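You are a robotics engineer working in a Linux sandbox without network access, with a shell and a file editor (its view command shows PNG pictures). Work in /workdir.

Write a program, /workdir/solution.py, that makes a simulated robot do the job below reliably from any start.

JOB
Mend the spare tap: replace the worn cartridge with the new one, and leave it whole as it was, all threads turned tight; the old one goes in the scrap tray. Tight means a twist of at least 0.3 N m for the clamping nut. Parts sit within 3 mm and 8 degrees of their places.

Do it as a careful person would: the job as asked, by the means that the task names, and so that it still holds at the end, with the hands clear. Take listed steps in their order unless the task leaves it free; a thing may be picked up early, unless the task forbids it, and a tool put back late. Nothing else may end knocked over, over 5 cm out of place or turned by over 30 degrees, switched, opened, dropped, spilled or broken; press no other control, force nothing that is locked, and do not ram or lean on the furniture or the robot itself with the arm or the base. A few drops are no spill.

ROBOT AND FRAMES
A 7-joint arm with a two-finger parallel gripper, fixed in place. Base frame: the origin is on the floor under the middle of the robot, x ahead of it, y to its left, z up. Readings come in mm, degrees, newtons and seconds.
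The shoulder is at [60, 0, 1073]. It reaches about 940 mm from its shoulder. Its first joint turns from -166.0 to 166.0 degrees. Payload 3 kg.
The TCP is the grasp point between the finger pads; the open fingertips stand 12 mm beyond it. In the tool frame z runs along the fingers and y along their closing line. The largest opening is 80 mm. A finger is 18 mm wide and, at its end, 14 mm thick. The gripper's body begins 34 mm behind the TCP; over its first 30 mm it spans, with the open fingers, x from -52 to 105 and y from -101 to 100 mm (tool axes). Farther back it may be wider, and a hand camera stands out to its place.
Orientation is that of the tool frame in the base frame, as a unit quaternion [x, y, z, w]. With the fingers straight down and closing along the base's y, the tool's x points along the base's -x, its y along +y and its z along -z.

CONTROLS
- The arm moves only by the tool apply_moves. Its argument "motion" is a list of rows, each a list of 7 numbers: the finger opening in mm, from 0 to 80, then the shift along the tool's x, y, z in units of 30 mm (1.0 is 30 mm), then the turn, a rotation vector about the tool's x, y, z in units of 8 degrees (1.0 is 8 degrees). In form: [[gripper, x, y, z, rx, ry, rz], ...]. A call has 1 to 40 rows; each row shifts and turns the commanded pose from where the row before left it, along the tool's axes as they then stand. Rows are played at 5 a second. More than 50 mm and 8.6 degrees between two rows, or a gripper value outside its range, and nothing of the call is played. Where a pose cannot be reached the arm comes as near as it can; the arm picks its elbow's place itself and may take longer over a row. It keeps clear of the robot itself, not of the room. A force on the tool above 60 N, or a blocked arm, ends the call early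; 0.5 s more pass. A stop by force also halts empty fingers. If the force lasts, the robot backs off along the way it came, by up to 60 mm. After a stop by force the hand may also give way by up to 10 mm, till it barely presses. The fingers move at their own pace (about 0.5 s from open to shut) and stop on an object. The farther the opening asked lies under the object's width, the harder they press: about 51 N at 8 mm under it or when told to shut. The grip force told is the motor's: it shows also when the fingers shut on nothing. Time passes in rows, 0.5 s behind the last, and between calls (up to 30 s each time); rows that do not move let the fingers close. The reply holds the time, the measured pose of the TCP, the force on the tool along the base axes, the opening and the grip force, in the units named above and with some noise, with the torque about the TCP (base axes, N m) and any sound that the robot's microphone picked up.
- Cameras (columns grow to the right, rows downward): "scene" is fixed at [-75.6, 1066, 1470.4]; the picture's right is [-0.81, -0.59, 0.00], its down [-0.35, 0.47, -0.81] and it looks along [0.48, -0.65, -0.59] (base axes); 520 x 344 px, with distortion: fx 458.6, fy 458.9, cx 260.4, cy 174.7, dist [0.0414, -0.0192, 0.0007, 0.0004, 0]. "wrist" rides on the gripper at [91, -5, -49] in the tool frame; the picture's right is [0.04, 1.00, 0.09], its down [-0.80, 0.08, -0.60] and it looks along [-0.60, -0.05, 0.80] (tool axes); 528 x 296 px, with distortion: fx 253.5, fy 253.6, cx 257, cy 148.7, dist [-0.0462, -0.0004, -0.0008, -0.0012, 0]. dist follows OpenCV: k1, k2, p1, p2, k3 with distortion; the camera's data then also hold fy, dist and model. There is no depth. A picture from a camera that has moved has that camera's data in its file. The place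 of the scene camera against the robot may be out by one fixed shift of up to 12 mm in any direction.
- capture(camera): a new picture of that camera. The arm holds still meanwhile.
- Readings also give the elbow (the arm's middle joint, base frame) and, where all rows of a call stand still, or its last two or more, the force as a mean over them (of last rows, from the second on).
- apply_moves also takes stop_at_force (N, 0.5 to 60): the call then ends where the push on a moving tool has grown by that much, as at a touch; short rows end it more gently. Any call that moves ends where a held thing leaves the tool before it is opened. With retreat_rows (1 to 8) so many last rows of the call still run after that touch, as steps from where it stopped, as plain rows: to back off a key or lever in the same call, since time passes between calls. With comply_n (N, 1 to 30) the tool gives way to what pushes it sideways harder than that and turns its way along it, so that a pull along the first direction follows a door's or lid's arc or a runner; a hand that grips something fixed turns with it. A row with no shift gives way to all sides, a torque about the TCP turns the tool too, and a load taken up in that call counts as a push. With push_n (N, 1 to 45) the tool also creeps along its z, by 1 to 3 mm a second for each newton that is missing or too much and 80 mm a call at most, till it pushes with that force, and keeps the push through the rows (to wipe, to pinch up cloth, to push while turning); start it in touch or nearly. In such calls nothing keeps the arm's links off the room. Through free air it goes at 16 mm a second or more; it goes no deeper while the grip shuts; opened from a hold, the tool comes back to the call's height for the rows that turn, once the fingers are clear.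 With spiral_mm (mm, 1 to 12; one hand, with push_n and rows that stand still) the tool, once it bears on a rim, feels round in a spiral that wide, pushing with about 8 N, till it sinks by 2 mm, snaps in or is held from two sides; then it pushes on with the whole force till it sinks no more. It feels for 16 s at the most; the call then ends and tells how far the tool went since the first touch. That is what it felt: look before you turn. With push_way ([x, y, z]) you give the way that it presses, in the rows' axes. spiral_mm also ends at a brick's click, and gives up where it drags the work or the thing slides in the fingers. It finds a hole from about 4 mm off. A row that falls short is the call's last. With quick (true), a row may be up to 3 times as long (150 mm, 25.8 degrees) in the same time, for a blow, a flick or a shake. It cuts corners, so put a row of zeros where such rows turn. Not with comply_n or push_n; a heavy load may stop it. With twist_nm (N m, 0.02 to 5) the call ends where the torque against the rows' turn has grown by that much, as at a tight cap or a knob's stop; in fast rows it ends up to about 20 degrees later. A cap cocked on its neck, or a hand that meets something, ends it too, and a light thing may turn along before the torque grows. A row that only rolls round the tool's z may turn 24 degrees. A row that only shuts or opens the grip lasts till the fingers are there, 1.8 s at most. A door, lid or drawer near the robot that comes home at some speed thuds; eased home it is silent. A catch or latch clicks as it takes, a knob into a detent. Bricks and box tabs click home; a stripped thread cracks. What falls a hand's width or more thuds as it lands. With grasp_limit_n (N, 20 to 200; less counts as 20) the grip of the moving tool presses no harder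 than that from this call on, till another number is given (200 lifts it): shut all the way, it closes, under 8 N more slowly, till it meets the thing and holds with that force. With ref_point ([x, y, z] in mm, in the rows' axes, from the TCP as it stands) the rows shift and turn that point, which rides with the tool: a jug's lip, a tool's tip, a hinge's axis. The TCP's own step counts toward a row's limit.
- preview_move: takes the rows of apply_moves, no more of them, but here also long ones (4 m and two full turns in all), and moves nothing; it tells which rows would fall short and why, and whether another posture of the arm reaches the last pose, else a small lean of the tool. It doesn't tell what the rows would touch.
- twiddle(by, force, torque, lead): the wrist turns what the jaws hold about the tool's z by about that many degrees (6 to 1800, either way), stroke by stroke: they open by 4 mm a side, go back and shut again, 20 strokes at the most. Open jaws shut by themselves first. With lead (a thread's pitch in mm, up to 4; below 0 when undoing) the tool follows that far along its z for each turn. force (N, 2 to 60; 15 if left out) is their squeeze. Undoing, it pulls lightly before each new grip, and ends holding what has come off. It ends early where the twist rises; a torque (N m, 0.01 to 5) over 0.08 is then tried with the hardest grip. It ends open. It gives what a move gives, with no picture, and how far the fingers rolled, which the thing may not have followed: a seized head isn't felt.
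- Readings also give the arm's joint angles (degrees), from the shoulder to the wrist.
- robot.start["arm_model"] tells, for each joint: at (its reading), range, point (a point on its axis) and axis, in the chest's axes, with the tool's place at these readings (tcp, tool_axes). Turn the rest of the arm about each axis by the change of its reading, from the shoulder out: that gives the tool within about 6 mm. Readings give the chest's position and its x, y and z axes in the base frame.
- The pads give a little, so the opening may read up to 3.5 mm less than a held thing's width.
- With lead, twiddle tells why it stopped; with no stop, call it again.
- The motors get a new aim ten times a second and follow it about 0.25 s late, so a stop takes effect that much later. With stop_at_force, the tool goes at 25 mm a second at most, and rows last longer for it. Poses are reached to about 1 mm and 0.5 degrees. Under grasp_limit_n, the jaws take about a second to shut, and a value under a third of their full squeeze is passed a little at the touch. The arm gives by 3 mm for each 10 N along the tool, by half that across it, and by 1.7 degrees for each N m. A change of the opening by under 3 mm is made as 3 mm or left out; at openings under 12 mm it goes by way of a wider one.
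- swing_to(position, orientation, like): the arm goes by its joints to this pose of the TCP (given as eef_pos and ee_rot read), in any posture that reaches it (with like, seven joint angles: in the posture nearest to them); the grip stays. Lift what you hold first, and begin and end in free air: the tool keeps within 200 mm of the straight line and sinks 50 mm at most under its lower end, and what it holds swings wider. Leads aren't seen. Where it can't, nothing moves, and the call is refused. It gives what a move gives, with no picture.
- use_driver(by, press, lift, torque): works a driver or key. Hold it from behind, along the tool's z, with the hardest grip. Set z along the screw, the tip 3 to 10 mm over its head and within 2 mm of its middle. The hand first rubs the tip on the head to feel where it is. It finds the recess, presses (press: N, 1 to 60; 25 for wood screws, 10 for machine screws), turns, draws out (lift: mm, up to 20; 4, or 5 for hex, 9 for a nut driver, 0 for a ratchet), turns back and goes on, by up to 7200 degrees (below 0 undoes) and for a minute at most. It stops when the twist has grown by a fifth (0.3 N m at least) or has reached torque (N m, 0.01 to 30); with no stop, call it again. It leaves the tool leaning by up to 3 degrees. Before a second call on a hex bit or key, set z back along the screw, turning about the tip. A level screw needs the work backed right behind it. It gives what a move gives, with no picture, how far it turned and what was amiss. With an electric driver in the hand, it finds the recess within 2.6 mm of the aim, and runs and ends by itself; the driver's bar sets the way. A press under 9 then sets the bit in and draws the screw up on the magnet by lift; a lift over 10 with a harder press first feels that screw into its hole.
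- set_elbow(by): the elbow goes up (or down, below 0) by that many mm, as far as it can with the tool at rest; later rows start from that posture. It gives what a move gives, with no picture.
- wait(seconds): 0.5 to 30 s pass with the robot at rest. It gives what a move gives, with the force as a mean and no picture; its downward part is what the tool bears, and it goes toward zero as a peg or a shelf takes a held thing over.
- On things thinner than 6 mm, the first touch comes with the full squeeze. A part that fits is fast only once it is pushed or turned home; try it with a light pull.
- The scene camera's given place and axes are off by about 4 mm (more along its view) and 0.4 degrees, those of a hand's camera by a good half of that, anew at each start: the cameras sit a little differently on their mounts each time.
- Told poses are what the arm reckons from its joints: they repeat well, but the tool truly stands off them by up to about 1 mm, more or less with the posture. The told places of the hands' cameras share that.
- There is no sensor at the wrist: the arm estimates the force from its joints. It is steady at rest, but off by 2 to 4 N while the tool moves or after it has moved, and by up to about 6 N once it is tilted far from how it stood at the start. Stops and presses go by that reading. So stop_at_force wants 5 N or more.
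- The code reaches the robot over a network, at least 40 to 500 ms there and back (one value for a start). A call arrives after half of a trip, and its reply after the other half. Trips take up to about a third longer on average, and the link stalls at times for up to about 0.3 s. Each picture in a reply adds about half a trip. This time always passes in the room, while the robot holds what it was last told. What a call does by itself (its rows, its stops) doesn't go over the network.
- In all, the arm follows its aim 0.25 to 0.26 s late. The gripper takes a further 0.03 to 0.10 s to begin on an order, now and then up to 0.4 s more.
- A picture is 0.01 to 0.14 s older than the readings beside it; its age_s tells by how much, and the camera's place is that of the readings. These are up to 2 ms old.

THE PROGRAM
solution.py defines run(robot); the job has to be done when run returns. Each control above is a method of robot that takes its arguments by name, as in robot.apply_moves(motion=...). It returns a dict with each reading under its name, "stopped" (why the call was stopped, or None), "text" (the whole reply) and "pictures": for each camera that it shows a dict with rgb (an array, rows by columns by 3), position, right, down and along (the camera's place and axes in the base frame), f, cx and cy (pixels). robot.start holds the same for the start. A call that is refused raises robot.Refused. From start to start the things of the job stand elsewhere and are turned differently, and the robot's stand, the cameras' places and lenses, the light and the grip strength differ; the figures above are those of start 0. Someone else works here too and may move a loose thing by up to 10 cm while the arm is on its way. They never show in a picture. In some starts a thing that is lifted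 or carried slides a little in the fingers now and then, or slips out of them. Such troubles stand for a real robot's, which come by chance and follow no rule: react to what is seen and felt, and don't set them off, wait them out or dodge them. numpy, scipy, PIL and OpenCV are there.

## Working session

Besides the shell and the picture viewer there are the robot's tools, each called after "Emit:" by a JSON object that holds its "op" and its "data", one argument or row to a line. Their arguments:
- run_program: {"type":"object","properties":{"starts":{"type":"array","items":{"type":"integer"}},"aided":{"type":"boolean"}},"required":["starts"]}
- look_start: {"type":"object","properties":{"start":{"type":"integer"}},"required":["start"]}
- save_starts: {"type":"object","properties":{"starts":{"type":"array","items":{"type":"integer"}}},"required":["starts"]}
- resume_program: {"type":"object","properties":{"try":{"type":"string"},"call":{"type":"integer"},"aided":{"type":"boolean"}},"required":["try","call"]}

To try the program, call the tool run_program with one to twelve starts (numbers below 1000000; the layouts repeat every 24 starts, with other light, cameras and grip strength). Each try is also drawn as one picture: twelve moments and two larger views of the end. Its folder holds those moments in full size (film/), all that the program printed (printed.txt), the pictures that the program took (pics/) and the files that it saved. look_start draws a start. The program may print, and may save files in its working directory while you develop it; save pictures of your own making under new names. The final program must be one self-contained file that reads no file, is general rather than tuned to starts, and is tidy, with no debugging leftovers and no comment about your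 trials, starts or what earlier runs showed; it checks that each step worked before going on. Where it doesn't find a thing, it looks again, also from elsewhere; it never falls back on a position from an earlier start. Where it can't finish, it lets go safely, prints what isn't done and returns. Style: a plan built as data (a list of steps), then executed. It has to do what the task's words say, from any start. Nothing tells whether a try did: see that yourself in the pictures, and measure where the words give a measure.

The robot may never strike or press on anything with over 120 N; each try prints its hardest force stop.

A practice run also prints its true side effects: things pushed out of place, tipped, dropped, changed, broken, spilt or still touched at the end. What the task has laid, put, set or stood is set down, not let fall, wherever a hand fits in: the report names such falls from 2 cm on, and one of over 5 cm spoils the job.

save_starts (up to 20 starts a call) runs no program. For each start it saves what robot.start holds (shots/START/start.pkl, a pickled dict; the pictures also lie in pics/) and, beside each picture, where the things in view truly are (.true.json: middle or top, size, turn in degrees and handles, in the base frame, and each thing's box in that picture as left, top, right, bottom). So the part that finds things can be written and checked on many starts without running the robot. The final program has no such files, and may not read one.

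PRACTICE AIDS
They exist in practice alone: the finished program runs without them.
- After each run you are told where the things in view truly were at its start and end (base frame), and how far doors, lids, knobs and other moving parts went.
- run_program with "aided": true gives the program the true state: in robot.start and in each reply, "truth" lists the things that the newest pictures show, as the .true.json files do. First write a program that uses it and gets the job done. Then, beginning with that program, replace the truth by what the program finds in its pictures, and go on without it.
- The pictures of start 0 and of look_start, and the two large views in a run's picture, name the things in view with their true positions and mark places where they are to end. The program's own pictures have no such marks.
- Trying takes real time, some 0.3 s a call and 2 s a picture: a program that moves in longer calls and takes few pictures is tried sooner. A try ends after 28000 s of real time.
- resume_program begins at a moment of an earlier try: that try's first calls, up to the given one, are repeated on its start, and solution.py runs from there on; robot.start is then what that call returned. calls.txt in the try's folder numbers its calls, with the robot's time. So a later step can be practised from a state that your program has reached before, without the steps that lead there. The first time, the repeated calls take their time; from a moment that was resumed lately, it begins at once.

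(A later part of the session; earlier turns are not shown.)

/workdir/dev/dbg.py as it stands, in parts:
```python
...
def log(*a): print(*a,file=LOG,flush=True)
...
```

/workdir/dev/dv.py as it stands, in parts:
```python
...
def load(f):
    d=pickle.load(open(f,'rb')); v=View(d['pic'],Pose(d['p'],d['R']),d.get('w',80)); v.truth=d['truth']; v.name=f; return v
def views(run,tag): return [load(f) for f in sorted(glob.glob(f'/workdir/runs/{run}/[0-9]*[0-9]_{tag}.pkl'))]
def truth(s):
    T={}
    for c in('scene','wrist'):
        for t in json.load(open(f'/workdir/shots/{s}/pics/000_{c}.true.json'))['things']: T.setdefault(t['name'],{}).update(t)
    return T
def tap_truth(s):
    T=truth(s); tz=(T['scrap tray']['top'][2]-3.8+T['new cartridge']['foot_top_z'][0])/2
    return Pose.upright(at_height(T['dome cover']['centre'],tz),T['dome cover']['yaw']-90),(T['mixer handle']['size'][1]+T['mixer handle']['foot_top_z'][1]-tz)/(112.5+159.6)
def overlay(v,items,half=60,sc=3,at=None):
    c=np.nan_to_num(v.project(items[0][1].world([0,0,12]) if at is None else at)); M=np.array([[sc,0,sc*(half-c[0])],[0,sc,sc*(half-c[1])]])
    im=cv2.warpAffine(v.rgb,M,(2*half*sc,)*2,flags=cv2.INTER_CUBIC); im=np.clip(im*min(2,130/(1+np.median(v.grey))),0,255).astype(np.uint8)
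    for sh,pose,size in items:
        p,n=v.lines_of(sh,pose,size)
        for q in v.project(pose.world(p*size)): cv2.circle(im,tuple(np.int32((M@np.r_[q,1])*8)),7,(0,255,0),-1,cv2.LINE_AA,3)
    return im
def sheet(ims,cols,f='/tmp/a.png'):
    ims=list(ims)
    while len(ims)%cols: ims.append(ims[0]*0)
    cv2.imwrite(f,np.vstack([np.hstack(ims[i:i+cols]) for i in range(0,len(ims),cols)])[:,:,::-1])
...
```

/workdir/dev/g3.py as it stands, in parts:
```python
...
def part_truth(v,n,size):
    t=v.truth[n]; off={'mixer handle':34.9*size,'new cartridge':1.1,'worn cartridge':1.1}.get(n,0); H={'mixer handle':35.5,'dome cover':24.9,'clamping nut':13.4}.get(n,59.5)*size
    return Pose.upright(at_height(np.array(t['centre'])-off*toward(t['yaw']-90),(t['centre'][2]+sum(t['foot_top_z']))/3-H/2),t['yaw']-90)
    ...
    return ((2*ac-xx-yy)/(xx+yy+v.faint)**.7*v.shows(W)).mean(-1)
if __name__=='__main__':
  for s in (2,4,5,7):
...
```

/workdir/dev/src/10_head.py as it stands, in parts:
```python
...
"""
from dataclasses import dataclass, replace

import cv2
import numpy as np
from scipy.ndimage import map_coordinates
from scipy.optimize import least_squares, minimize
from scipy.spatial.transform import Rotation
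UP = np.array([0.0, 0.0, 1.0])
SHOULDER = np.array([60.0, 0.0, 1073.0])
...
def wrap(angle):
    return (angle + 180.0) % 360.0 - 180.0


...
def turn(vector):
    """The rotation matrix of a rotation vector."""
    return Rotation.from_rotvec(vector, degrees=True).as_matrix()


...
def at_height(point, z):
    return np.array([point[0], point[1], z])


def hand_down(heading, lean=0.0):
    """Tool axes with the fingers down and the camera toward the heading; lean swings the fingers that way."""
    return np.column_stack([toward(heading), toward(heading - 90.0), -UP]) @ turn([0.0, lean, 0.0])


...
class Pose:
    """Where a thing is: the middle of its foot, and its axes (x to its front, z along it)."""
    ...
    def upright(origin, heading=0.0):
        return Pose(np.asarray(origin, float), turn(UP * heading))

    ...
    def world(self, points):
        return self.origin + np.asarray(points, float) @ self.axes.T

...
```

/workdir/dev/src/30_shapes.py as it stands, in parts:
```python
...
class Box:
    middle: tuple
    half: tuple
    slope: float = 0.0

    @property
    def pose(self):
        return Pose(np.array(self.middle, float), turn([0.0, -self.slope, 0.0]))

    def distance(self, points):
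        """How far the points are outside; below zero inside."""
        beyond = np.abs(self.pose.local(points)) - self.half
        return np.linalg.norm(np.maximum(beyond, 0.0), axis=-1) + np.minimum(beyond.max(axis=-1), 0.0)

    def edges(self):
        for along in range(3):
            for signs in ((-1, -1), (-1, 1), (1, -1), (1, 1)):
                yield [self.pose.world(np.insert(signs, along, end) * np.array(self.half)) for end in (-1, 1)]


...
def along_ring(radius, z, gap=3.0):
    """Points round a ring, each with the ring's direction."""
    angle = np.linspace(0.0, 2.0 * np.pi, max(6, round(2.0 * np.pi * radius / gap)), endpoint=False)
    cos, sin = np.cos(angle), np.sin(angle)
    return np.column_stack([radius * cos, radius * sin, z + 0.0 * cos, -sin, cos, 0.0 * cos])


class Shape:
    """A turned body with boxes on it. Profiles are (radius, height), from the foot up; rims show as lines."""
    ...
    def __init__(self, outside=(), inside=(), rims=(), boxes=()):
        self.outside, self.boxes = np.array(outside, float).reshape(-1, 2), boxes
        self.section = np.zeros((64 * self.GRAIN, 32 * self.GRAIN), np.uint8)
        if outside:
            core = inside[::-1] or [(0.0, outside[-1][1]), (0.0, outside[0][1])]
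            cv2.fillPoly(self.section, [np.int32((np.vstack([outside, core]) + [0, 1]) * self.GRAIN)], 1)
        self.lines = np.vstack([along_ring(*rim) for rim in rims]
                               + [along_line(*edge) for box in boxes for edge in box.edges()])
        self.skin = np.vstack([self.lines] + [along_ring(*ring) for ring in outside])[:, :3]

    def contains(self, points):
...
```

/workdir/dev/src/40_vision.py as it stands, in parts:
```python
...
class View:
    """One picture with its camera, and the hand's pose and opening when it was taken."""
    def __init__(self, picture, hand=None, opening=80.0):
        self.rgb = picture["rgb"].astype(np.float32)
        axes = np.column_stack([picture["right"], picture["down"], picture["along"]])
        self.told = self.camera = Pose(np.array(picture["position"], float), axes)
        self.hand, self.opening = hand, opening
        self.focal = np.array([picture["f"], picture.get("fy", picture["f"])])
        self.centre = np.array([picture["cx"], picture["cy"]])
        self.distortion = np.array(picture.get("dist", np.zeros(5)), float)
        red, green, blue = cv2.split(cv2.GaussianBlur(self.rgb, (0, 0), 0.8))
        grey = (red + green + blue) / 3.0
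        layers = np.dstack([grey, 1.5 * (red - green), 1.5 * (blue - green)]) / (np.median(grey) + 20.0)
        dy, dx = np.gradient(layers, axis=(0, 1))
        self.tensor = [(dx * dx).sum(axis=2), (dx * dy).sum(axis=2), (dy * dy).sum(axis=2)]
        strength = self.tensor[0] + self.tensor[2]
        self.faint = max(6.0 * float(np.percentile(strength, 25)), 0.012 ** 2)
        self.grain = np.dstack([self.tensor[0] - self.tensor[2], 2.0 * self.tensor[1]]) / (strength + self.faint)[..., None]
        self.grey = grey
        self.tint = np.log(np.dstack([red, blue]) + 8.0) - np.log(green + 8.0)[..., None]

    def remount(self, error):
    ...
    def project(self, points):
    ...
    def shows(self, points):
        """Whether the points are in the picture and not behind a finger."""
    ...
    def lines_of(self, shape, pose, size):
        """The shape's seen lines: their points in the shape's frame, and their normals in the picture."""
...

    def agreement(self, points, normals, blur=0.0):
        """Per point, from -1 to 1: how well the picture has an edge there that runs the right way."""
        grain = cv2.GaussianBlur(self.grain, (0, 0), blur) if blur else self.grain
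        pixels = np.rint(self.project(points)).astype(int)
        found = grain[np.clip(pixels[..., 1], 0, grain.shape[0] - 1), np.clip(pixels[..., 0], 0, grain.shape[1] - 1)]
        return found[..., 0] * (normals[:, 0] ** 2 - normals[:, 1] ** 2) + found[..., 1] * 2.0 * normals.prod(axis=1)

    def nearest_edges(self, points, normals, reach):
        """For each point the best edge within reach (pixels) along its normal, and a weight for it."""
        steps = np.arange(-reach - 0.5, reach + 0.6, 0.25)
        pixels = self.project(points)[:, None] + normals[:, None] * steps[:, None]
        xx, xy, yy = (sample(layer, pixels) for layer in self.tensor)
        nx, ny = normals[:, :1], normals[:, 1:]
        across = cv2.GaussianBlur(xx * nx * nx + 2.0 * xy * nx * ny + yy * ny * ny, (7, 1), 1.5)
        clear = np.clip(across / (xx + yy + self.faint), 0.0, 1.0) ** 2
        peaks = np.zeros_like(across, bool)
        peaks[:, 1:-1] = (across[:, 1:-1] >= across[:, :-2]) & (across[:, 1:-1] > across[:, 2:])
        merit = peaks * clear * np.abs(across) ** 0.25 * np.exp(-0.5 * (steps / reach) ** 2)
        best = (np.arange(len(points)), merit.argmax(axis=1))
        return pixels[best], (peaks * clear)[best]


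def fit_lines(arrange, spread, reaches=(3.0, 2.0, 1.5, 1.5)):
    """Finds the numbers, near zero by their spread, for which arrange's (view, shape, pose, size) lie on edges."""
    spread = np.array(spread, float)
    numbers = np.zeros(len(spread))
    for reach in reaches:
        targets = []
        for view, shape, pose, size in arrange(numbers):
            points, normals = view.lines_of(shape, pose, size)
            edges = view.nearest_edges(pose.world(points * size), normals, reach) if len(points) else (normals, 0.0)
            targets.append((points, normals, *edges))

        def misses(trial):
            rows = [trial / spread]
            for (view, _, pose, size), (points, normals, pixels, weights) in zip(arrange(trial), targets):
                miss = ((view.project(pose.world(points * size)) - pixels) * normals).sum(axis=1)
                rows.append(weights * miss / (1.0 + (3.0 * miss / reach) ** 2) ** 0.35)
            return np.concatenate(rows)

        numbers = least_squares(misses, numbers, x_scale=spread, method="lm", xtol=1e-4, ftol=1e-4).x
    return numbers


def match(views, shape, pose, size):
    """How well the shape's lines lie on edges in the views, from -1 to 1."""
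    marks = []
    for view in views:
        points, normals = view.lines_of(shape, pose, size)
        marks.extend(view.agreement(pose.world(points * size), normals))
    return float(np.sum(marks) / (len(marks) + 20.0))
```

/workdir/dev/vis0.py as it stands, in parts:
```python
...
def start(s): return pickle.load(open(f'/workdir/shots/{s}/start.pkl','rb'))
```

View /workdir/start0/pics/000_scene.png

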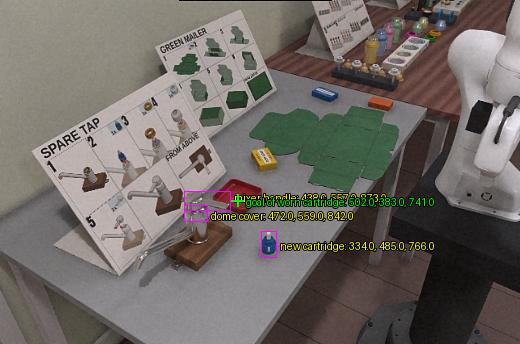

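```bash
cd /workdir && ls runs; ls runs/012_start2 runs/012_start2/pics | head -100; cat runs/012_start2/log.txt | cut -c1-220 | head -60; cat dev/mont.py
```

```text
003_start0
004_start0
005_start0
006_start0
007_start0
008_start0
009_start0
010_start6
011_start1
011_start2
011_start3
011_start4
012_start1
012_start2
012_start4
012_start5
012_start7
012_start8
runs/012_start2:
002_overview.pkl
004_tap.pkl
006_tap.pkl
008_tap.pkl
015_held_mixer_seat.pkl
019_held_mixer_off.pkl
021_held_mixer_park.pkl
025_parked_mixer.pkl
027_dome_on.pkl
043_held_dome_seat.pkl
047_held_dome_off.pkl
049_held_dome_park.pkl
053_parked_dome.pkl
055_nut_on.pkl
057_nut_on.pkl
059_nut_on.pkl
067_held_clamping_off.pkl
069_held_clamping_park.pkl
073_parked_clamping.pkl
075_worn_in.pkl
082_held_worn_seat.pkl
093_held_worn_off.pkl
095_held_worn_park.pkl
099_parked_worn.pkl
101_collar.pkl
103_new.pkl
105_new.pkl
107_new.pkl
114_held_new_grasp.pkl
120_held_new_over.pkl
126_seated_new.pkl
128_lying_clamping.pkl
130_lying_clamping.pkl
137_held_clamping_grasp.pkl
143_held_clamping_over.pkl
152_nut_tight.pkl
154_lying_dome.pkl
156_lying_dome.pkl
163_held_dome_grasp.pkl
169_held_dome_over.pkl
178_seated_dome.pkl
180_lying_mixer.pkl
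182_lying_mixer.pkl
189_held_mixer_grasp.pkl
195_held_mixer_over.pkl
205_seated_mixer.pkl
207_end.pkl
calls.txt
film
film.png
log.txt
pics
printed.txt
solution.py

runs/012_start2/pics:
000_scene.json
000_scene.png
000_wrist.json
000_wrist.png
002_wrist.json
002_wrist.png
005_wrist.json
005_wrist.png
007_wrist.json
007_wrist.png
010_wrist.json
010_wrist.png
018_wrist.json
018_wrist.png
023_wrist.json
023_wrist.png
026_wrist.json
026_wrist.png
031_wrist.json
031_wrist.png
033_wrist.json
033_wrist.png
053_wrist.json
053_wrist.png
058_wrist.json
058_wrist.png
061_wrist.json
061_wrist.png
065_wrist.json
065_wrist.png
069_wrist.json
069_wrist.png
071_wrist.json
071_wrist.png
074_wrist.json
074_wrist.png
084_wrist.json
084_wrist.png
087_wrist.json
087_wrist.png
091_wrist.json
091_wrist.png
093_wrist.json
  #1 apply motion=16 t 3.8 [323.6, 564.8, 1067.4] h-134.8 F [-3.2, -0.5, -0.8] Tz -0.05 w 79.9 0.0
  #3 apply motion=18 t 8.3 [461.5, 625.4, 989.6] h-15.1 F [-2.4, -0.9, -1.5] Tz -0.01 w 79.9 0.0
  #5 apply motion=14 t 12.0 [388.6, 597.8, 988.5] h-104.8 F [-2.7, -0.6, -1.6] Tz -0.04 w 79.9 0.1
  #7 apply motion=14 t 15.7 [361.8, 668.8, 988.6] h164.8 F [-2.8, 1.8, -1.2] Tz -0.02 w 79.9 0.0
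SPOTS [[110, -160, 0], [110, 140, 0], [170, 140, 0], [110, -100, 0]]
  #9 apply motion=8 t 18.5 [410.8, 647.4, 935.6] h-150.2 F [-3.5, 0.9, -1.6] Tz -0.05 w 59.9 0.1
  #10 apply motion=3 t 19.8 [410.8, 646.7, 891.6] h-149.7 F [-3.0, 1.4, -3.2] Tz -0.12 w 59.9 0.1
  #11 apply motion=1 t 20.7 [411.3, 646.6, 891.5] h-150.2 F [-4.1, 0.9, -2.7] Tz -0.14 w 59.9 0.0
  #12 apply motion=1 t 21.6 [411.4, 648.0, 891.8] h-149.7 F [-2.7, 0.9, -1.4] Tz -0.15 w 59.9 0.2
  #13 apply motion=1 t 22.4 [410.9, 646.5, 890.4] h-150.2 F [-0.7, 0.3, -2.0] Tz -0.03 w 59.9 0.1
  #14 apply motion=3 t 23.9 [410.6, 646.6, 890.8] h-150.2 F [-0.8, 0.6, -2.1] Tz -0.08 w 43.3 32.4
HELD mixer handle seat [-0.4  0.1 -3.2] yaw 0 tilt 0
  #16 apply motion=4 t 25.5 [410.6, 646.6, 890.8] h-150.2 F [-0.4, 1.2, -6.7] Tz -0.07 w 43.3 32.2
  #17 apply motion=4 t 27.0 [410.6, 647.0, 895.0] h-150.2 F [-1.9, -0.3, -3.8] Tz -0.03 w 43.3 31.8 heard: pop
  #18 apply motion=8 t 29.2 [410.5, 646.9, 942.0] h-150.2 F [-2.4, -0.7, -0.9] Tz -0.16 w 43.3 31.9
HELD mixer handle off [-0.3 -0.3 -3. ] yaw 0 tilt 0
  #20 apply motion=15 t 33.1 [234.8, 729.7, 776.9] h-149.8 F [-3.7, 1.7, -2.4] Tz -0.07 w 43.3 31.9
HELD mixer handle park [-1.   0.2 -3.1] yaw 1 tilt 0
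  #22 apply motion=10 stop_a=6 t 35.8 [235.6, 729.8, 764.4] h-149.8 F [-4.2, -0.1, -1.0] Tz -0.01 w 43.3 32.2 stopped in row 9: the force on the tool changed by as much as was asked; the commanded pos
PARK mixer handle [-0.1 -0.8 -0.1]
  #23 apply motion=3 t 37.4 [235.2, 729.1, 764.0] h-149.8 F [-3.9, -0.2, -1.2] Tz 0.01 w 60.3 0.1
  #24 apply motion=3 t 38.7 [236.5, 729.9, 824.6] h-149.8 F [-0.8, 0.4, -2.4] Tz -0.15 w 60.3 0.0
  #26 apply motion=14 t 42.4 [409.9, 647.0, 929.7] h-149.8 F [-2.4, 1.3, -2.3] Tz 0.08 w 64.4 0.0
  #28 apply motion=12 t 45.7 [411.5, 647.5, 862.6] h-59.7 F [-0.9, 0.7, -2.0] Tz -0.02 w 64.4 0.1
  #29 apply motion=1 t 46.5 [410.7, 647.0, 862.3] h-60.1 F [-0.8, -0.4, -2.0] Tz -0.06 w 64.4 0.1
  #30 apply motion=1 t 47.4 [411.1, 646.8, 862.6] h-60.7 F [-0.2, -0.1, -2.5] Tz -0.08 w 64.4 0.0
  #31 apply motion=1 t 48.2 [411.5, 647.6, 862.9] h-59.7 F [-0.8, 0.2, -1.8] Tz 0.09 w 64.4 0.0
  #32 apply motion=3 t 49.7 [411.3, 647.1, 862.8] h-59.8 F [-1.4, -0.1, -2.0] Tz 0.08 w 48.8 31.8
CENTRE 0.22 [410.8 646.9 749.2] 48.8
  #33 apply motion=3 t 51.2 [411.4, 647.1, 862.8] h-59.8 F [-1.2, 0.0, -2.0] Tz 0.08 w 64.0 0.1
  #34 apply motion=12 t 54.3 [411.7, 647.4, 863.0] h-150.0 F [-2.3, 0.1, -1.9] Tz -0.19 w 64.0 0.1
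  #35 apply motion=1 t 55.2 [410.4, 646.4, 862.7] h-149.9 F [-2.6, 0.6, -1.6] Tz -0.2 w 64.0 0.2
  #36 apply motion=1 t 56.1 [410.3, 646.4, 862.9] h-150.0 F [-2.7, 0.2, -1.7] Tz -0.05 w 64.0 0.0
  #37 apply motion=1 t 57.0 [411.0, 647.6, 862.4] h-149.8 F [-3.3, -0.6, -1.3] Tz -0.05 w 64.0 0.2
  #38 apply motion=3 t 58.5 [411.7, 647.0, 862.5] h-149.9 F [-2.8, -2.0, -1.2] Tz -0.02 w 48.8 32.1
CENTRE -0.57 [411.1 646.4 749.2] 48.8
  #39 apply motion=3 t 60.0 [411.4, 647.4, 862.7] h-149.9 F [-3.9, 0.4, -1.3] Tz -0.07 w 64.0 0.1
  #40 apply motion=7 t 62.0 [410.9, 646.4, 907.6] h-149.9 F [-4.3, 0.0, -1.0] Tz -0.02 w 64.0 0.2
  #41 apply motion=3 t 63.3 [411.0, 646.5, 862.9] h-149.9 F [-2.1, 0.5, -0.4] Tz -0.07 w 64.0 0.0
  #42 apply motion=3 t 64.8 [410.8, 646.5, 862.5] h-150.3 F [-2.7, -0.2, 0.5] Tz -0.02 w 48.8 32.1
HELD dome cover seat [-0.4  0.3  1.5] yaw 0 tilt 0
  #44 apply motion=4 t 66.4 [410.8, 646.5, 862.5] h-150.3 F [-2.3, 0.2, -3.9] Tz -0.02 w 48.8 32.1
  #45 apply motion=4 t 67.9 [411.0, 647.1, 867.8] h-150.3 F [-3.4, 0.2, -0.6] Tz -0.12 w 48.8 31.9 heard: pop
  #46 apply motion=8 t 70.2 [411.5, 645.6, 911.7] h-149.7 F [-2.9, 0.5, -4.7] Tz 0.02 w 48.8 32.1
HELD dome cover off [-0.6  0.1  1.7] yaw 1 tilt 0
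  #48 apply motion=15 t 74.1 [384.7, 471.5, 775.7] h-149.9 F [-3.0, 0.3, -2.1] Tz -0.09 w 48.8 32.0
HELD dome cover park [-0.5  0.3  1.7] yaw 1 tilt 0
  #50 apply motion=10 stop_a=6 t 76.5 [384.9, 471.6, 764.0] h-149.7 F [-3.3, -0.6, 0.6] Tz 0.02 w 48.8 32.1 stopped in row 8: the force on the tool changed by as much as was asked; the commanded pos
PARK dome cover [-0.8  0.8  0.5]
  #51 apply motion=3 t 77.9 [384.9, 471.6, 764.0] h-149.7 F [-3.3, -0.4, 0.4] Tz 0.03 w 64.0 0.1
  #52 apply motion=2 t 79.0 [385.9, 470.4, 823.2] h-150.3 F [-3.3, 1.6, -1.3] Tz -0.02 w 64.0 0.0
  #54 apply motion=27 t 85.3 [411.7, 646.2, 929.5] h19.9 F [-3.2, -0.4, -1.9] Tz -0.11 w 79.9 0.0
  #56 apply motion=13 t 88.9 [411.4, 646.6, 929.5] h-65.2 F [-2.3, 1.4, -2.4] Tz 0.02 w 79.9 0.1
  #58 apply motion=13 t 92.4 [410.9, 646.7, 929.8] h-150.0 F [0.1, -0.2, -1.3] Tz -0.08 w 79.9 0.0
  #60 apply motion=5 t 94.3 [411.0, 645.9, 866.2] h-149.9 F [-2.0, 0.2, -1.2] Tz 0.02 w 57.7 0.1
  #61 apply motion=1 t 95.2 [410.8, 646.8, 866.0] h-149.9 F [-1.1, 0.0, -0.9] Tz -0.07 w 57.7 0.0
  #62 apply motion=1 t 96.0 [412.2, 646.8, 866.1] h-149.9 F [-1.1, 0.6, -2.2] Tz -0.17 w 57.7 0.0
  #63 apply motion=1 t 96.9 [409.9, 646.3, 866.3] h-149.9 F [-0.4, 2.4, -0.6] Tz -0.16 w 57.7 0.1
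  #64 twidd by=-1800 force=50 lead=-1.5 t 165.3 [411.3, 647.6, 870.0] h90.6 F [-1.6, 0.5, -0.3] Tz 0.02 w 67.7 0.1 fingers rolled: -960.0 strokes: 6
  #65 twidd by=-1800 force=50 lead=-1.5 t 183.0 [411.3, 646.6, 875.3] h90.6 F [-1.8, -2.4, -2.4] Tz -0.08 w 44.8 31.3 fingers rolled: -180.0 strokes: 2 stopped: it has come off its thread and is still held
import sys,pickle,cv2,numpy as np
# mont.py out cols scale files...  (file may be name:x0,y0,x1,y1)
out,cols,sc=sys.argv[1],int(sys.argv[2]),float(sys.argv[3])
ims=[]
for f in sys.argv[4:]:
    box=None
    if ':' in f: f,b=f.split(':'); box=list(map(int,b.split(',')))
    im=pickle.load(open(f,'rb'))['pic']['rgb'][:,:,::-1] if f.endswith('pkl') else cv2.imread(f)
    if box: im=im[box[1]:box[3],box[0]:box[2]]
    im=cv2.resize(np.ascontiguousarray(im),None,fx=sc,fy=sc,interpolation=cv2.INTER_CUBIC if sc>1 else cv2.INTER_AREA)
    cv2.putText(im,'/'.join(f.split('/')[-2:])[-28:],(3,12),0,0.4,(0,255,255),1)
    ims.append(im)
H=max(i.shape[0] for i in ims);W=max(i.shape[1] for i in ims)
ims=[np.pad(i,((0,H-i.shape[0]),(0,W-i.shape[1]),(0,0))) for i in ims]
while len(ims)%cols: ims.append(ims[0]*0)
cv2.imwrite(out,np.vstack([np.hstack(ims[i:i+cols]) for i in range(0,len(ims),cols)]))
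```

```bash
cd /workdir/runs && python ../dev/mont.py /tmp/a.png 3 1 012_start2/002_overview.pkl 012_start2/004_tap.pkl 012_start2/006_tap.pkl 012_start2/015_held_mixer_seat.pkl 012_start2/055_nut_on.pkl 012_start2/101_collar.pkl 012_start2/103_new.pkl 012_start2/120_held_new_over.pkl 012_start2/128_lying_clamping.pkl 012_start2/143_held_clamping_over.pkl 012_start2/154_lying_dome.pkl 012_start2/169_held_dome_over.pkl; cat /workdir/dev/vis0.py | head -80
```

```text
import numpy as np,cv2,pickle,json
def hd(a): return np.array([np.cos(np.radians(a)),np.sin(np.radians(a)),0])
Z=np.array([0,0,1.])
def project(pic,P):
    R=np.array([pic['right'],pic['down'],pic['along']]); q=(np.asarray(P)-pic['position'])@R.T
    z=np.maximum(q[...,2],1); x=q[...,0]/z;y=q[...,1]/z; r=np.minimum(x*x+y*y,3); k1,k2,p1,p2,k3=pic['dist']
    g=1+k1*r+k2*r*r+k3*r**3
    return np.stack([pic['cx']+pic['f']*(x*g+2*p1*x*y+p2*(r+2*x*x)),pic['cy']+pic['fy']*(y*g+p1*(r+2*y*y)+2*p2*x*y)],-1)
def truth(s):
    T={}
    for c in('scene','wrist'):
        for t in json.load(open(f'/workdir/shots/{s}/pics/000_{c}.true.json'))['things']: T.setdefault(t['name'],{}).update(t)
    return T
def start(s): return pickle.load(open(f'/workdir/shots/{s}/start.pkl','rb'))
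```

View /tmp/a.png

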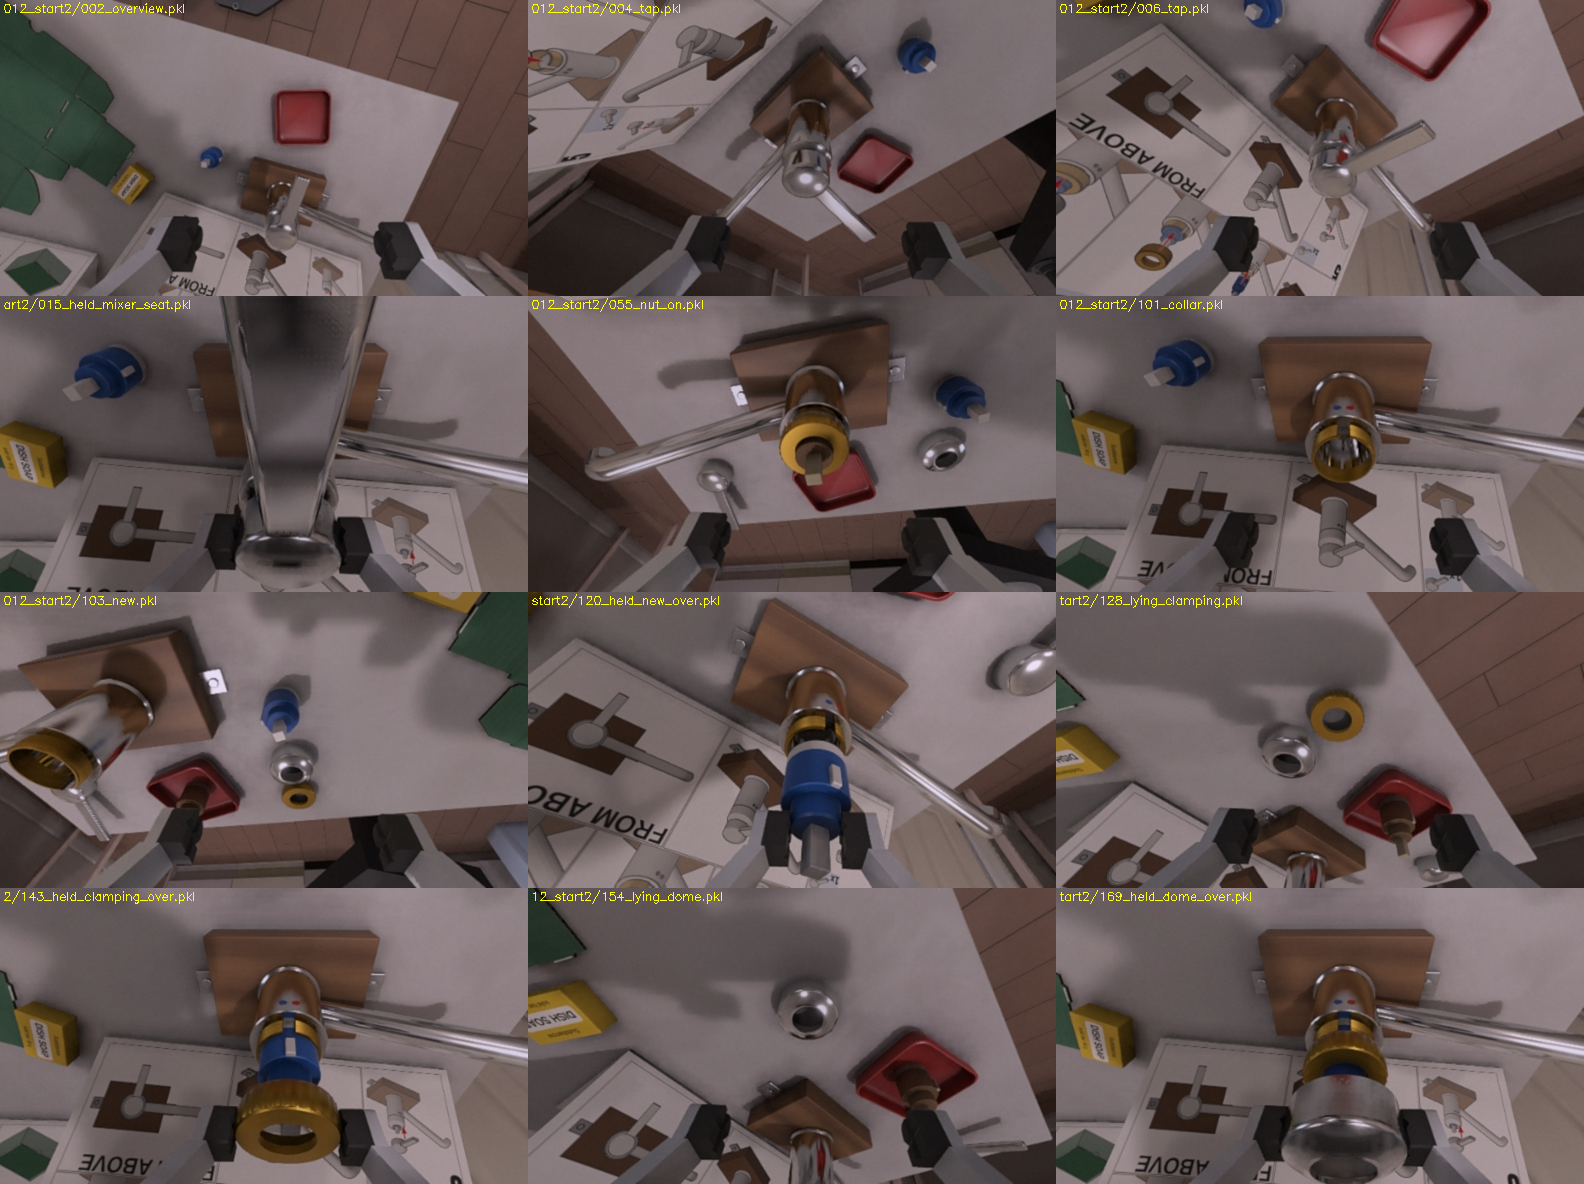

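```bash
cd /workdir/dev && cat > c1.py <<'E'
from dv import *
from g3 import part_truth
def white(v):
    m=v.grey>np.percentile(v.grey,60); return np.median(v.tint[m],0)
def at(v,P):
    px=np.rint(v.project(P)).astype(int); ok=v.shows(P); px=px[ok]
    if not len(px): return np.full(3,np.nan)
    return np.r_[np.median(v.tint[px[:,1],px[:,0]],0)-v.w,np.log(np.median(v.grey[px[:,1],px[:,0]])/v.g)]
R={}
for s in range(24):
    st=pickle.load(open(f'/workdir/shots/{s}/start.pkl','rb')); v=View(st['pictures']['scene']); v.w=white(v); v.g=np.percentile(v.grey,80)
    T=truth(s); tap,size=tap_truth(s)
    g=lambda a,b,z:np.array([[x,y,z] for x in np.linspace(-a,a,7) for y in np.linspace(-b,b,7)])
    R.setdefault('white',[]).append(np.r_[v.w,v.g])
    R.setdefault('board',[]).append(at(v,tap.world(g(40,55,22))))
    R.setdefault('table',[]).append(at(v,tap.world(g(50,150,0)+[150,0,0])))
    R.setdefault('tray',[]).append(at(v,g(25,25,8)+T['scrap tray']['top']))
    P=g(14,14,-6)+T['new cartridge']['centre']; px=np.rint(v.project(P)).astype(int); t=v.tint[px[:,1],px[:,0]]-v.w; R.setdefault('blue',[]).append(np.r_[t[np.argsort(t[:,1]-t[:,0])[-8]],0])
for k,r in R.items(): print('scene',k,np.nanmin(r,0),np.nanmedian(r,0),np.nanmax(r,0))
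R={}
for run in '012_start1 012_start2 012_start4 012_start5 012_start7 012_start8 011_start3'.split():
    s=int(run[9:]); tap,size=tap_truth(s); T=truth(s)
    o=views(run,'overview')[0]; w=white(o); G=np.percentile(o.grey,80)
    for v in [o]+views(run,'tap')+views(run,'new')+views(run,'lying_clamping')+views(run,'parked_worn'):
        v.w=w; v.g=G
        R.setdefault('white',[]).append(np.r_[white(v)-w,0])
        R.setdefault('board',[]).append(at(v,tap.world(g(40,55,22))))
        R.setdefault('table',[]).append(at(v,tap.world(g(50,150,0)+[150,0,0])))
        R.setdefault('floor',[]).append(at(v,tap.world(g(30,150,0)+[330,0,0])))
        R.setdefault('tray',[]).append(at(v,g(35,35,8)+T['scrap tray']['top']))
        for n,P in(('new cartridge',g(6,6,22)),('worn cartridge',g(6,6,28)),('clamping nut',along_ring(17,13)[:,:3])):
            if n in v.truth and v.truth[n]['centre'][2]<tap.origin[2]+50: R.setdefault(n,[]).append(at(v,part_truth(v,n,size).world(P)))
for k,r in R.items(): print('wrist',k,np.nanpercentile(r,5,0),np.nanmedian(r,0),np.nanpercentile(r,95,0))
st=pickle.load(open(f'/workdir/shots/3/start.pkl','rb')); print(st.keys()); print(st['arm_model'])
E
python c1.py; grep -h "stopped in row" ../runs/00[3-9]*/printed.txt | cut -c1-300 | sort | uniq | head -8; grep -B3 "left the tool" ../runs/012*/log.txt | cut -c1-200
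```

```text
scene white [-0.07 -0.15 93.9 ] [  0.03  -0.07 156.37] [  0.12   0.03 203.73]
scene board [ 0.18 -0.38 -0.92] [ 0.23 -0.25 -0.72] [ 0.29 -0.17 -0.59]
scene table [-0.03 -0.   -0.3 ] [-0.02  0.02 -0.05] [0.   0.05 0.09]
scene tray [ 0.48 -0.4  -0.85] [ 0.94 -0.04 -0.67] [ 1.1   0.15 -0.4 ]
scene blue [-0.74  0.24  0.  ] [-0.57  0.59  0.  ] [-0.1   0.77  0.  ]
wrist white [-0.   -0.02  0.  ] [ 0. -0.  0.] [0.02 0.   0.  ]
wrist board [ 0.17 -0.36 -0.93] [ 0.24 -0.25 -0.74] [ 0.29 -0.14 -0.46]
wrist table [-0.01 -0.02 -0.59] [-0.    0.   -0.07] [0.02 0.01 0.08]
wrist floor [ 0.07 -0.18 -0.79] [ 0.16 -0.09 -0.38] [ 0.19 -0.05 -0.22]
wrist tray [ 0.48 -0.21 -1.28] [ 0.79 -0.05 -0.86] [ 0.94  0.1  -0.46]
wrist new cartridge [-0.57  0.3  -1.38] [-0.43  0.52 -0.86] [-0.13  0.6  -0.32]
wrist worn cartridge [ 0.15 -0.32 -1.8 ] [ 0.23 -0.26 -1.01] [ 0.28 -0.15 -0.66]
wrist clamping nut [ 0.19 -1.37 -0.95] [ 0.24 -0.9  -0.67] [ 0.32 -0.59 -0.06]
dict_keys(['stopped', 'text', 'clock', 'eef_pos', 'ee_rot', 'force', 'torque', 'width', 'grip_force', 'joint angles', 'elbow', 'chest position', 'chest axes', 'pictures', 'arm_model'])
{'at': [100.95, -19.2, 10.87, 132.53, 3.9, 66.36, 109.68], 'range': [[-164.0, 164.0], [-99.0, 99.0], [-164.0, 164.0], [6.0, 174.0], [-164.0, 164.0], [-33.0, 179.0], [-209.0, 119.0]], 'point': [[60.0, 0.0, 0.0], [60.0, 0.0, 0.0], [79.7, -102.0, 298.4], [49.9, -29.9, 325.1], [-84.9, 330.6, 246.7], [-84.9, 330.6, 246.7], [-114.6, 413.6, 139.8]], 'axis': [[0.0, 0.0, 1.0], [-0.9818, -0.19, 0.0], [0.0625, -0.3228, 0.9444], [-0.9303, -0.3615, -0.062], [-0.3085, 0.8628, -0.4004], [-0.9417, -0.3366, 0.0004], [-0.0006, 0.0005, -1.0]], 'slides': [False, False, False, False, False, False, False], 'tcp': [-114.6, 413.6, 39.8], 'tool_axes': [[-1.0, 0.0002, 0.0006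], [0.0002, 1.0, 0.0005], [-0.0006, 0.0005, -1.0]]}
in t 226.4 p [472.1 559.4 858.5] err [0.1 0.4 8.5] yaw -145.9 F [1.0, -0.9, 1.8] T [-0.04, 0.15, 0.09] w 20.7 50.7 ['stopped in row 15: the force on the tool changed by as much as was ask']
on t 248.1 p [471.5 559.  851.6] err [-0.5  0.  11.6] yaw -176.2 F [-0.9, 0.6, 0.3] T [-0.15, -0.01, 0.19] w 41.2 51.0 ['stopped in row 15: the force on the tool changed by as much as was ask']
on t 377.2 p [471.9 559.3 858.9] err [-0.1  0.3 23.9] yaw -175.6 F [-0.1, 0.7, -1.5] T [-0.19, -0.08, 0.0] w 46.5 51.2 ['stopped in row 13: the force on the tool changed by as much as was ask']
on t 400.0 p [471.9 559.6 877. ] err [-0.1  0.6 12. ] yaw -176.2 F [-0.6, -0.8, -0.1] T [0.13, 0.0, 0.1] w 40.0 51.1 ['stopped in row 10: the force on the tool changed by as much as was ask']
touch t 14.6 p [351.4 701.8 758.3] err [ 0.5 -0.2  6.7] yaw -175.9 F [0.3, -0.1, 1.0] T [0.05, 0.04, 0.14] w 39.8 50.3 stop stopped in row 6: the force on the tool changed by as much as was asked; the commanded pose now lies on the row's line, as far along as the tool got ["stopped in row 6: the for
touch t 182.5 p [361.1 552.2 750.1] err [-0.2  0.3  5.3] yaw -176.1 F [0.8, 0.3, 0.7] T [0.1, 0.2, 0.18] w 41.4 49.9 ['stopped in row 6: the force on the tool changed by as much as was aske']
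touch t 203.9 p [502.1 382.3 786.1] err [0.1 0.  7. ] yaw -176.0 F [-1.0, 0.7, 1.0] T [-0.22, 0.02, 0.13] w 20.7 51.2 ['stopped in row 6: the force on the tool changed by as much as was aske']
touch t 46.4 p [358.  620.9 751.5] err [ 0.8 -0.3  6.4] yaw -176.2 F [0.1, 0.5, 0.8] T [-0.14, 0.04, 0.02] w 46.5 50.4 ['stopped in row 6: the force on the tool changed by as much as was aske']
../runs/012_start1/log.txt-  #20 apply motion=4 t 34.1 [432.6, 629.9, 885.0] h-167.3 F [-0.9, 1.2, -1.7] Tz -0.03 w 41.9 53.3 heard: pop
../runs/012_start1/log.txt-  #21 apply motion=7 t 36.4 [433.5, 629.9, 925.0] h-167.3 F [-0.6, -0.6, -0.1] Tz -0.08 w 41.9 52.8
../runs/012_start1/log.txt-HELD mixer handle off [ 0.   0.1 -2. ] yaw 0 tilt 1
../runs/012_start1/log.txt:  #23 apply motion=15 t 40.9 [290.1, 760.3, 784.5] h-166.8 F [0.3, -0.6, -0.5] Tz 0.03 w 0.0 40.5 stopped in row 15: the held thing left the tool; the commanded pose is now 
--
../runs/012_start7/log.txt-  #168 apply motion=1 t 558.2 [345.6, 715.8, 758.3] h-172.0 F [0.4, 0.4, -1.2] Tz -0.17 w 63.9 0.0
../runs/012_start7/log.txt-  #169 apply motion=3 t 559.6 [345.2, 715.5, 757.4] h-172.5 F [1.0, 0.4, -0.1] Tz -0.04 w 49.3 53.7
../runs/012_start7/log.txt-HELD dome cover grasp [0.1 0.5 1.4] yaw 1 tilt 0
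../runs/012_start7/log.txt:  #171 apply motion=16 t 561.7 [345.3, 715.9, 932.0] h-172.4 F [0.6, -0.4, -2.0] Tz 0.05 w 0.0 38.4 heard: thud stopped in row 7: the held thing left the tool; the commanded
```

```bash
cd /workdir/dev && python - <<'E'
import re
s=open('src/30_shapes.py').read()
s=s.replace('''    slope: float = 0.0

    @property
    def pose(self):
        return Pose(np.array(self.middle, float), turn([0.0, -self.slope, 0.0]))
''','''    slope: float = 0.0
    heading: float = 0.0

    @cached_property
    def pose(self):
        return Pose(np.array(self.middle, float), turn(UP * self.heading) @ turn([0.0, -self.slope, 0.0]))

    @cached_property
    def corners(self):
        return self.pose.world(np.array(list(product((-1, 1), repeat=3))) * self.half)

    def skin(self, gap):
        """Points all over the faces."""
        points = grid(*(np.linspace(-half, half, 2 + int(2.0 * half / gap)) for half in self.half))
        return self.pose.world(points[np.isclose(np.abs(points), self.half).any(axis=1)])
''')
s=s.replace('np.zeros((64 * self.GRAIN','np.zeros((160 * self.GRAIN')
s=s.replace('''        self.skin = np.vstack([self.lines] + [along_ring(*ring) for ring in outside])[:, :3]
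''','''        rings = [ring for low, high in zip(outside, outside[1:])
                 for ring in np.linspace(low, high, 2 + int((high[1] - low[1]) / 6.0))]
        self.skin = np.vstack([along_ring(*ring, 6.0)[:, :3] for ring in rings] + [box.skin(6.0) for box in boxes])
''')
open('src/30_shapes.py','w').write(s)
s=open('src/10_head.py').read()
s=s.replace('from dataclasses import dataclass, replace\n','from dataclasses import dataclass, replace\nfrom functools import cached_property\nfrom itertools import product\n')
s=s.replace('from scipy.ndimage import map_coordinates','from scipy.ndimage import distance_transform_edt, gaussian_filter, label, map_coordinates, maximum_filter').replace('least_squares, minimize','least_squares')
s=s.replace('''def hand_down(''','''def grid(*axes):
    return np.stack(np.meshgrid(*axes, indexing="ij"), axis=-1).reshape(-1, len(axes))


def span(reach, gap):
    """Even steps from -reach to reach."""
    return gap * np.arange(-round(reach / gap), round(reach / gap) + 1)


def hand_down(''')
open('src/10_head.py','w').write(s)
s=open('src/40_vision.py').read()
s=s.replace('''        self.grey = grey
        self.tint = np.log(np.dstack([red, blue]) + 8.0) - np.log(green + 8.0)[..., None]
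''','''        self.soft_grain = cv2.GaussianBlur(self.grain, (0, 0), 1.2)
        self.grey = grey
        self.roughness = np.hypot(*np.gradient(np.log(grey + 15.0)))
        tint = np.log(np.dstack([red, blue]) + 8.0) - np.log(green + 8.0)[..., None]
        self.tint = tint - np.median(tint[grey >= np.percentile(grey, 60)], axis=0)
''')
a=s.index('    def agreement('); b=s.index('    def nearest_edges')
s=s[:a]+'''    def read(self, layer, points):
        pixels = np.rint(self.project(points)).astype(int)
        return layer[np.clip(pixels[..., 1], 0, layer.shape[0] - 1), np.clip(pixels[..., 0], 0, layer.shape[1] - 1)]

    def likeness(self, points, tint):
        """Per point, from 0 to 1: how well the picture has that colour there."""
        found = self.read(self.tint, points) @ np.array([tint, [-tint[1], tint[0]]]).T / np.dot(tint, tint)
        strength, aside = found[..., 0], found[..., 1]
        hue = np.exp(-(aside / (0.15 + 0.25 * np.abs(strength))) ** 2)
        return hue * np.interp(strength, [0.2, 0.6, 1.7, 2.3], [0.0, 1.0, 1.0, 0.0])

    def agreement(self, points, normals, soft=False):
        """Per point, from -1 to 1: how well the picture has an edge there that runs the right way."""
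        found = self.read(self.soft_grain if soft else self.grain, points)
        return found[..., 0] * (normals[:, 0] ** 2 - normals[:, 1] ** 2) + found[..., 1] * 2.0 * normals.prod(axis=1)

'''+s[b:]
s=s[:s.index('\n\ndef match(')]
open('src/40_vision.py','w').write(s)
E
cat > src/35_things.py <<'E'


# ---------------------------------------------------------------- the things of the job, at nominal size

@dataclass(frozen=True, eq=False)
class Kind:
    """What a thing looks like and how it is held."""
    name: str
    shape: Shape
    patch: tuple            # a ring (radius, height) on which its colour shows
    tint: tuple = None      # log(red / green) and log(blue / green) against white; None for chrome
    period: float = 360.0   # the turn after which it looks the same; 0 if it is round
    grips: tuple = ()       # (height, width) of the places to hold it, the best first
    rests: tuple = ()       # turns that bring it from standing to its other ways of lying


BOARD_BOX = Box((0.0, 0.0, 12.8), (47.85, 67.1, 12.8))
SPOUT_BOX = Box((0.0, -100.0, 75.0), (82.0, 7.0, 7.0), 18.0, -90.0)
LEVER_BOX = Box((54.0, 0.0, 24.0), (37.0, 6.8, 2.05), 12.6)
RIB_BOX = Box((17.2, 0.0, 22.0), (1.0, 2.2, 4.7))
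BROWN = (0.23, -0.25)

BOARD = Kind("board", Shape(boxes=[BOARD_BOX]), (40.0, 24.0), BROWN)
TAP = replace(BOARD, name="tap", shape=Shape(
    [(24.0, 25.6), (24.0, 116.0), (21.3, 124.0), (20.3, 144.0)], rims=[(20.3, 144.0)],
    boxes=[BOARD_BOX, SPOUT_BOX, replace(LEVER_BOX, middle=(54.0, 0.0, 148.0))]))
TRAY = Kind("scrap tray", Shape(boxes=[Box((0.0, 0.0, 20.0), (47.0, 47.0, 1.0))]), (38.0, 15.0), (0.8, -0.05), 90.0)
HANDLE = Kind(
    "handle", Shape([(21.2, 0.0), (21.5, 10.0), (20.3, 20.2), (16.0, 22.0), (8.0, 23.5)],
                    rims=[(21.2, 0.0), (20.3, 20.2)], boxes=[LEVER_BOX]),
    (12.0, 15.0), grips=((15.0, 42.6),))
DOME = Kind(
    "dome", Shape([(24.0, 0.0), (24.15, 18.8), (20.0, 22.0), (13.5, 24.9)],
                  [(22.5, 0.0), (22.5, 17.5), (12.0, 23.4), (12.0, 24.9)], [(24.0, 0.0), (24.15, 18.8), (12.35, 24.5)]),
    (18.0, 18.0), period=0.0, grips=((14.0, 48.2),))
NUT = Kind(
    "nut", Shape([(21.9, 0.0), (21.95, 12.0), (20.5, 13.4)], [(19.0, 0.0), (19.0, 11.0), (11.7, 11.0), (11.7, 13.4)],
                 [(21.5, 0.0), (21.95, 12.0), (11.7, 12.75)]),
    (17.5, 11.0), (0.24, -0.9), 0.0, ((14.0, 43.9),))
NEW = Kind(
    "new cartridge", Shape([(16.0, 0.0), (16.0, 31.1), (11.3, 31.1), (11.3, 41.2)],
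                           rims=[(16.0, 6.5), (16.0, 31.1), (11.5, 41.2)],
                           boxes=[Box((0.0, 0.0, 50.7), (4.25, 4.25, 8.3)), RIB_BOX]),
    (8.0, 24.0), (-0.45, 0.52), grips=((48.0, 22.6),))
WORN = replace(NEW, name="worn cartridge", tint=BROWN)
E
cat > src/50_search.py <<'E'


# ---------------------------------------------------------------- finding things

def rate(views, kind, size, axes, origins, soft=False):
    """How well the thing, turned this way, fits the views at each of some places that lie close together."""
    edges, lines, colour, seen = 0.0, 20.0 * len(views), 0.0, 1.0
    for view in views:
        points, normals = view.lines_of(kind.shape, Pose(origins.mean(axis=0), axes), size)
        edges = edges + view.agreement(origins[:, None] + size * points @ axes.T, normals, soft).sum(axis=1)
        lines += len(points)
        if kind.tint:
            patch = origins[:, None] + size * along_ring(*kind.patch, 6.0)[:, :3] @ axes.T
            shown = view.shows(patch)
            colour, seen = colour + (view.likeness(patch, kind.tint) * shown).sum(axis=1), seen + shown.sum(axis=1)
    return edges / lines - (np.maximum(0.5 - colour / seen, 0.0) if kind.tint else 0.0)


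def match(views, kind, size, pose):
    return float(rate(views, kind, size, pose.axes, pose.origin[None])[0])


def best_near(views, kind, size, poses, offsets):
    """For each pose, the best one among its shifts by the offsets; the best first."""
    found = []
    for pose in poses:
        marks = rate(views, kind, size, pose.axes, pose.origin + offsets, soft=True)
        found.append((marks.max(), Pose(pose.origin + offsets[marks.argmax()], pose.axes)))
    return [pose for _, pose in sorted(found, key=lambda pair: -pair[0])]


def blobs(views, kind, cells, gap):
    """The places in a level grid of cells where something of the thing's colour and width shows, the best first."""
    points = cells + UP * kind.patch[1]
    marks = np.array([view.likeness(points, kind.tint) if kind.tint
                      else np.minimum(view.read(view.roughness, points) / 0.1, 1.0) for view in views])
    shown = np.array([view.shows(points) for view in views])
    marks = (marks * shown).sum(axis=0) / (shown.sum(axis=0) + 0.1)
    radius = (kind.patch[0] + 8.0) / gap
    marks = gaussian_filter(marks, 0.6 * radius) - gaussian_filter(marks, 1.5 * radius)
    peaks = (marks == maximum_filter(marks, int(2.0 * radius))) & (marks > 0.04)
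    return cells[peaks][np.argsort(-marks[peaks])]
E
cat > t1.py <<'E'
from dv import *
def find_tap(views):
    cells=(grid(span(950,5),span(950,5),[740.])+at_height(SHOULDER,0)).reshape(381,381,3)
    spots=[b for b in blobs(views,TAP,cells,5.) if 250<np.linalg.norm((b-SHOULDER)[:2])<900][:8]
    out=[]
    for b in spots:
        p=best_near(views,TAP,1.,[Pose.upright(b,h) for h in range(0,360,10)],grid(span(32,4),span(32,4),[0]))[:3]
        p=best_near(views,TAP,1.,[q@Pose.upright([0,0,0],h) for q in p for h in (-4,-2,0,2,4)],grid(span(4,1),span(4,1),[0]))[0]
        out.append((match(views,TAP,1.,p),p))
    return out
if __name__=='__main__':
  ims=[]
  for s in range(24):
    st=pickle.load(open(f'/workdir/shots/{s}/start.pkl','rb')); v=View(st['pictures']['scene']); tap,size=tap_truth(s); t=time.time()
    o=find_tap([v]); i=int(np.argmax([m for m,_ in o])); p=o[i][1]
    print(s,i,np.array([m for m,_ in o]),(p.origin-tap.origin).round(),round(wrap(p.heading-tap.heading)),'%.1fs'%(time.time()-t))
    ims.append(overlay(v,[(TAP.shape,p,1.)],64,2,p.world([0,-20,60])))
  sheet(ims[:12],6)
E
nproc; python t1.py
```

```text
2
0 0 [ 0.34  0.3  -0.02  0.19  0.25  0.04 -0.03 -0.04] [ 1. -4.  3.] -2 5.0s
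1 0 [0.5  0.19 0.17 0.19 0.01 0.15 0.04 0.21] [ 0. -3.  7.] -1 4.6s
2 0 [0.46 0.18 0.15 0.08 0.09 0.08 0.18 0.14] [ 6.  9. -9.] -2 4.2s
3 0 [0.52 0.3  0.25 0.26 0.23 0.44 0.18 0.11] [ 8.  2. -0.] 0 4.2s
4 0 [0.41 0.14 0.2  0.16 0.33 0.07 0.25 0.28] [-14.   7.   5.] -3 4.2s
5 0 [0.47 0.18 0.26 0.01 0.22 0.27 0.26 0.19] [-2.  3. -4.] 0 4.1s
6 0 [ 0.56  0.25  0.19  0.19  0.17  0.02 -0.    0.13] [-17. -20.   5.] -2 4.7s
7 0 [0.46 0.42 0.3  0.29 0.22 0.46 0.38 0.35] [ 9. -2. -3.] 0 4.2s
8 0 [0.58 0.39 0.17 0.17 0.06 0.22 0.12 0.25] [-1.  2.  2.] -1 4.0s
9 0 [0.53 0.25 0.29 0.1  0.35 0.35 0.24 0.46] [19. -7. -5.] 1 4.5s
10 0 [0.49 0.29 0.22 0.26 0.01 0.21 0.03 0.31] [-4.  7. -1.] -3 4.1s
11 0 [0.44 0.41 0.19 0.28 0.26 0.35 0.08 0.16] [4. 3. 3.] 1 4.1s
12 0 [0.54 0.2  0.37 0.2  0.12 0.44 0.39 0.29] [ 1. -9.  3.] 0 4.4s
13 0 [0.55 0.3  0.19 0.29 0.47 0.21 0.25 0.21] [  4. -14.  -3.] 0 4.1s
14 3 [0.38 0.26 0.24 0.45 0.11 0.08 0.16 0.26] [ 468. -861.   -2.] 88 4.5s
15 0 [0.5  0.14 0.12 0.31 0.22 0.21 0.28 0.04] [ 3. -6.  3.] -1 4.0s
16 0 [0.55 0.23 0.34 0.28 0.31 0.23 0.29 0.26] [-2.  1. -5.] 0 4.1s
17 0 [0.6  0.25 0.24 0.23 0.04 0.1  0.22 0.24] [  4. -10.  -0.] -1 3.7s
18 0 [0.5  0.24 0.29 0.24 0.28 0.24 0.16 0.12] [  6. -17.   3.] -2 4.4s
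19 0 [ 0.44  0.23  0.24  0.14  0.18  0.24  0.19 -0.14] [ 5. -2. -1.] 0 3.9s
20 0 [0.51 0.31 0.14 0.25 0.28 0.   0.3  0.06] [2. 6. 9.] -1 4.1s
21 0 [0.38 0.26 0.22 0.15 0.02 0.13 0.14 0.22] [-3.  1.  2.] 0 3.9s
22 5 [0.41 0.17 0.31 0.19 0.05 0.46 0.29 0.1 ] [ 649. -633.   -8.] 66 4.0s
23 0 [0.52 0.26 0.35 0.2  0.3  0.17 0.07 0.2 ] [  7. -10.  -3.] -1 4.0s
```

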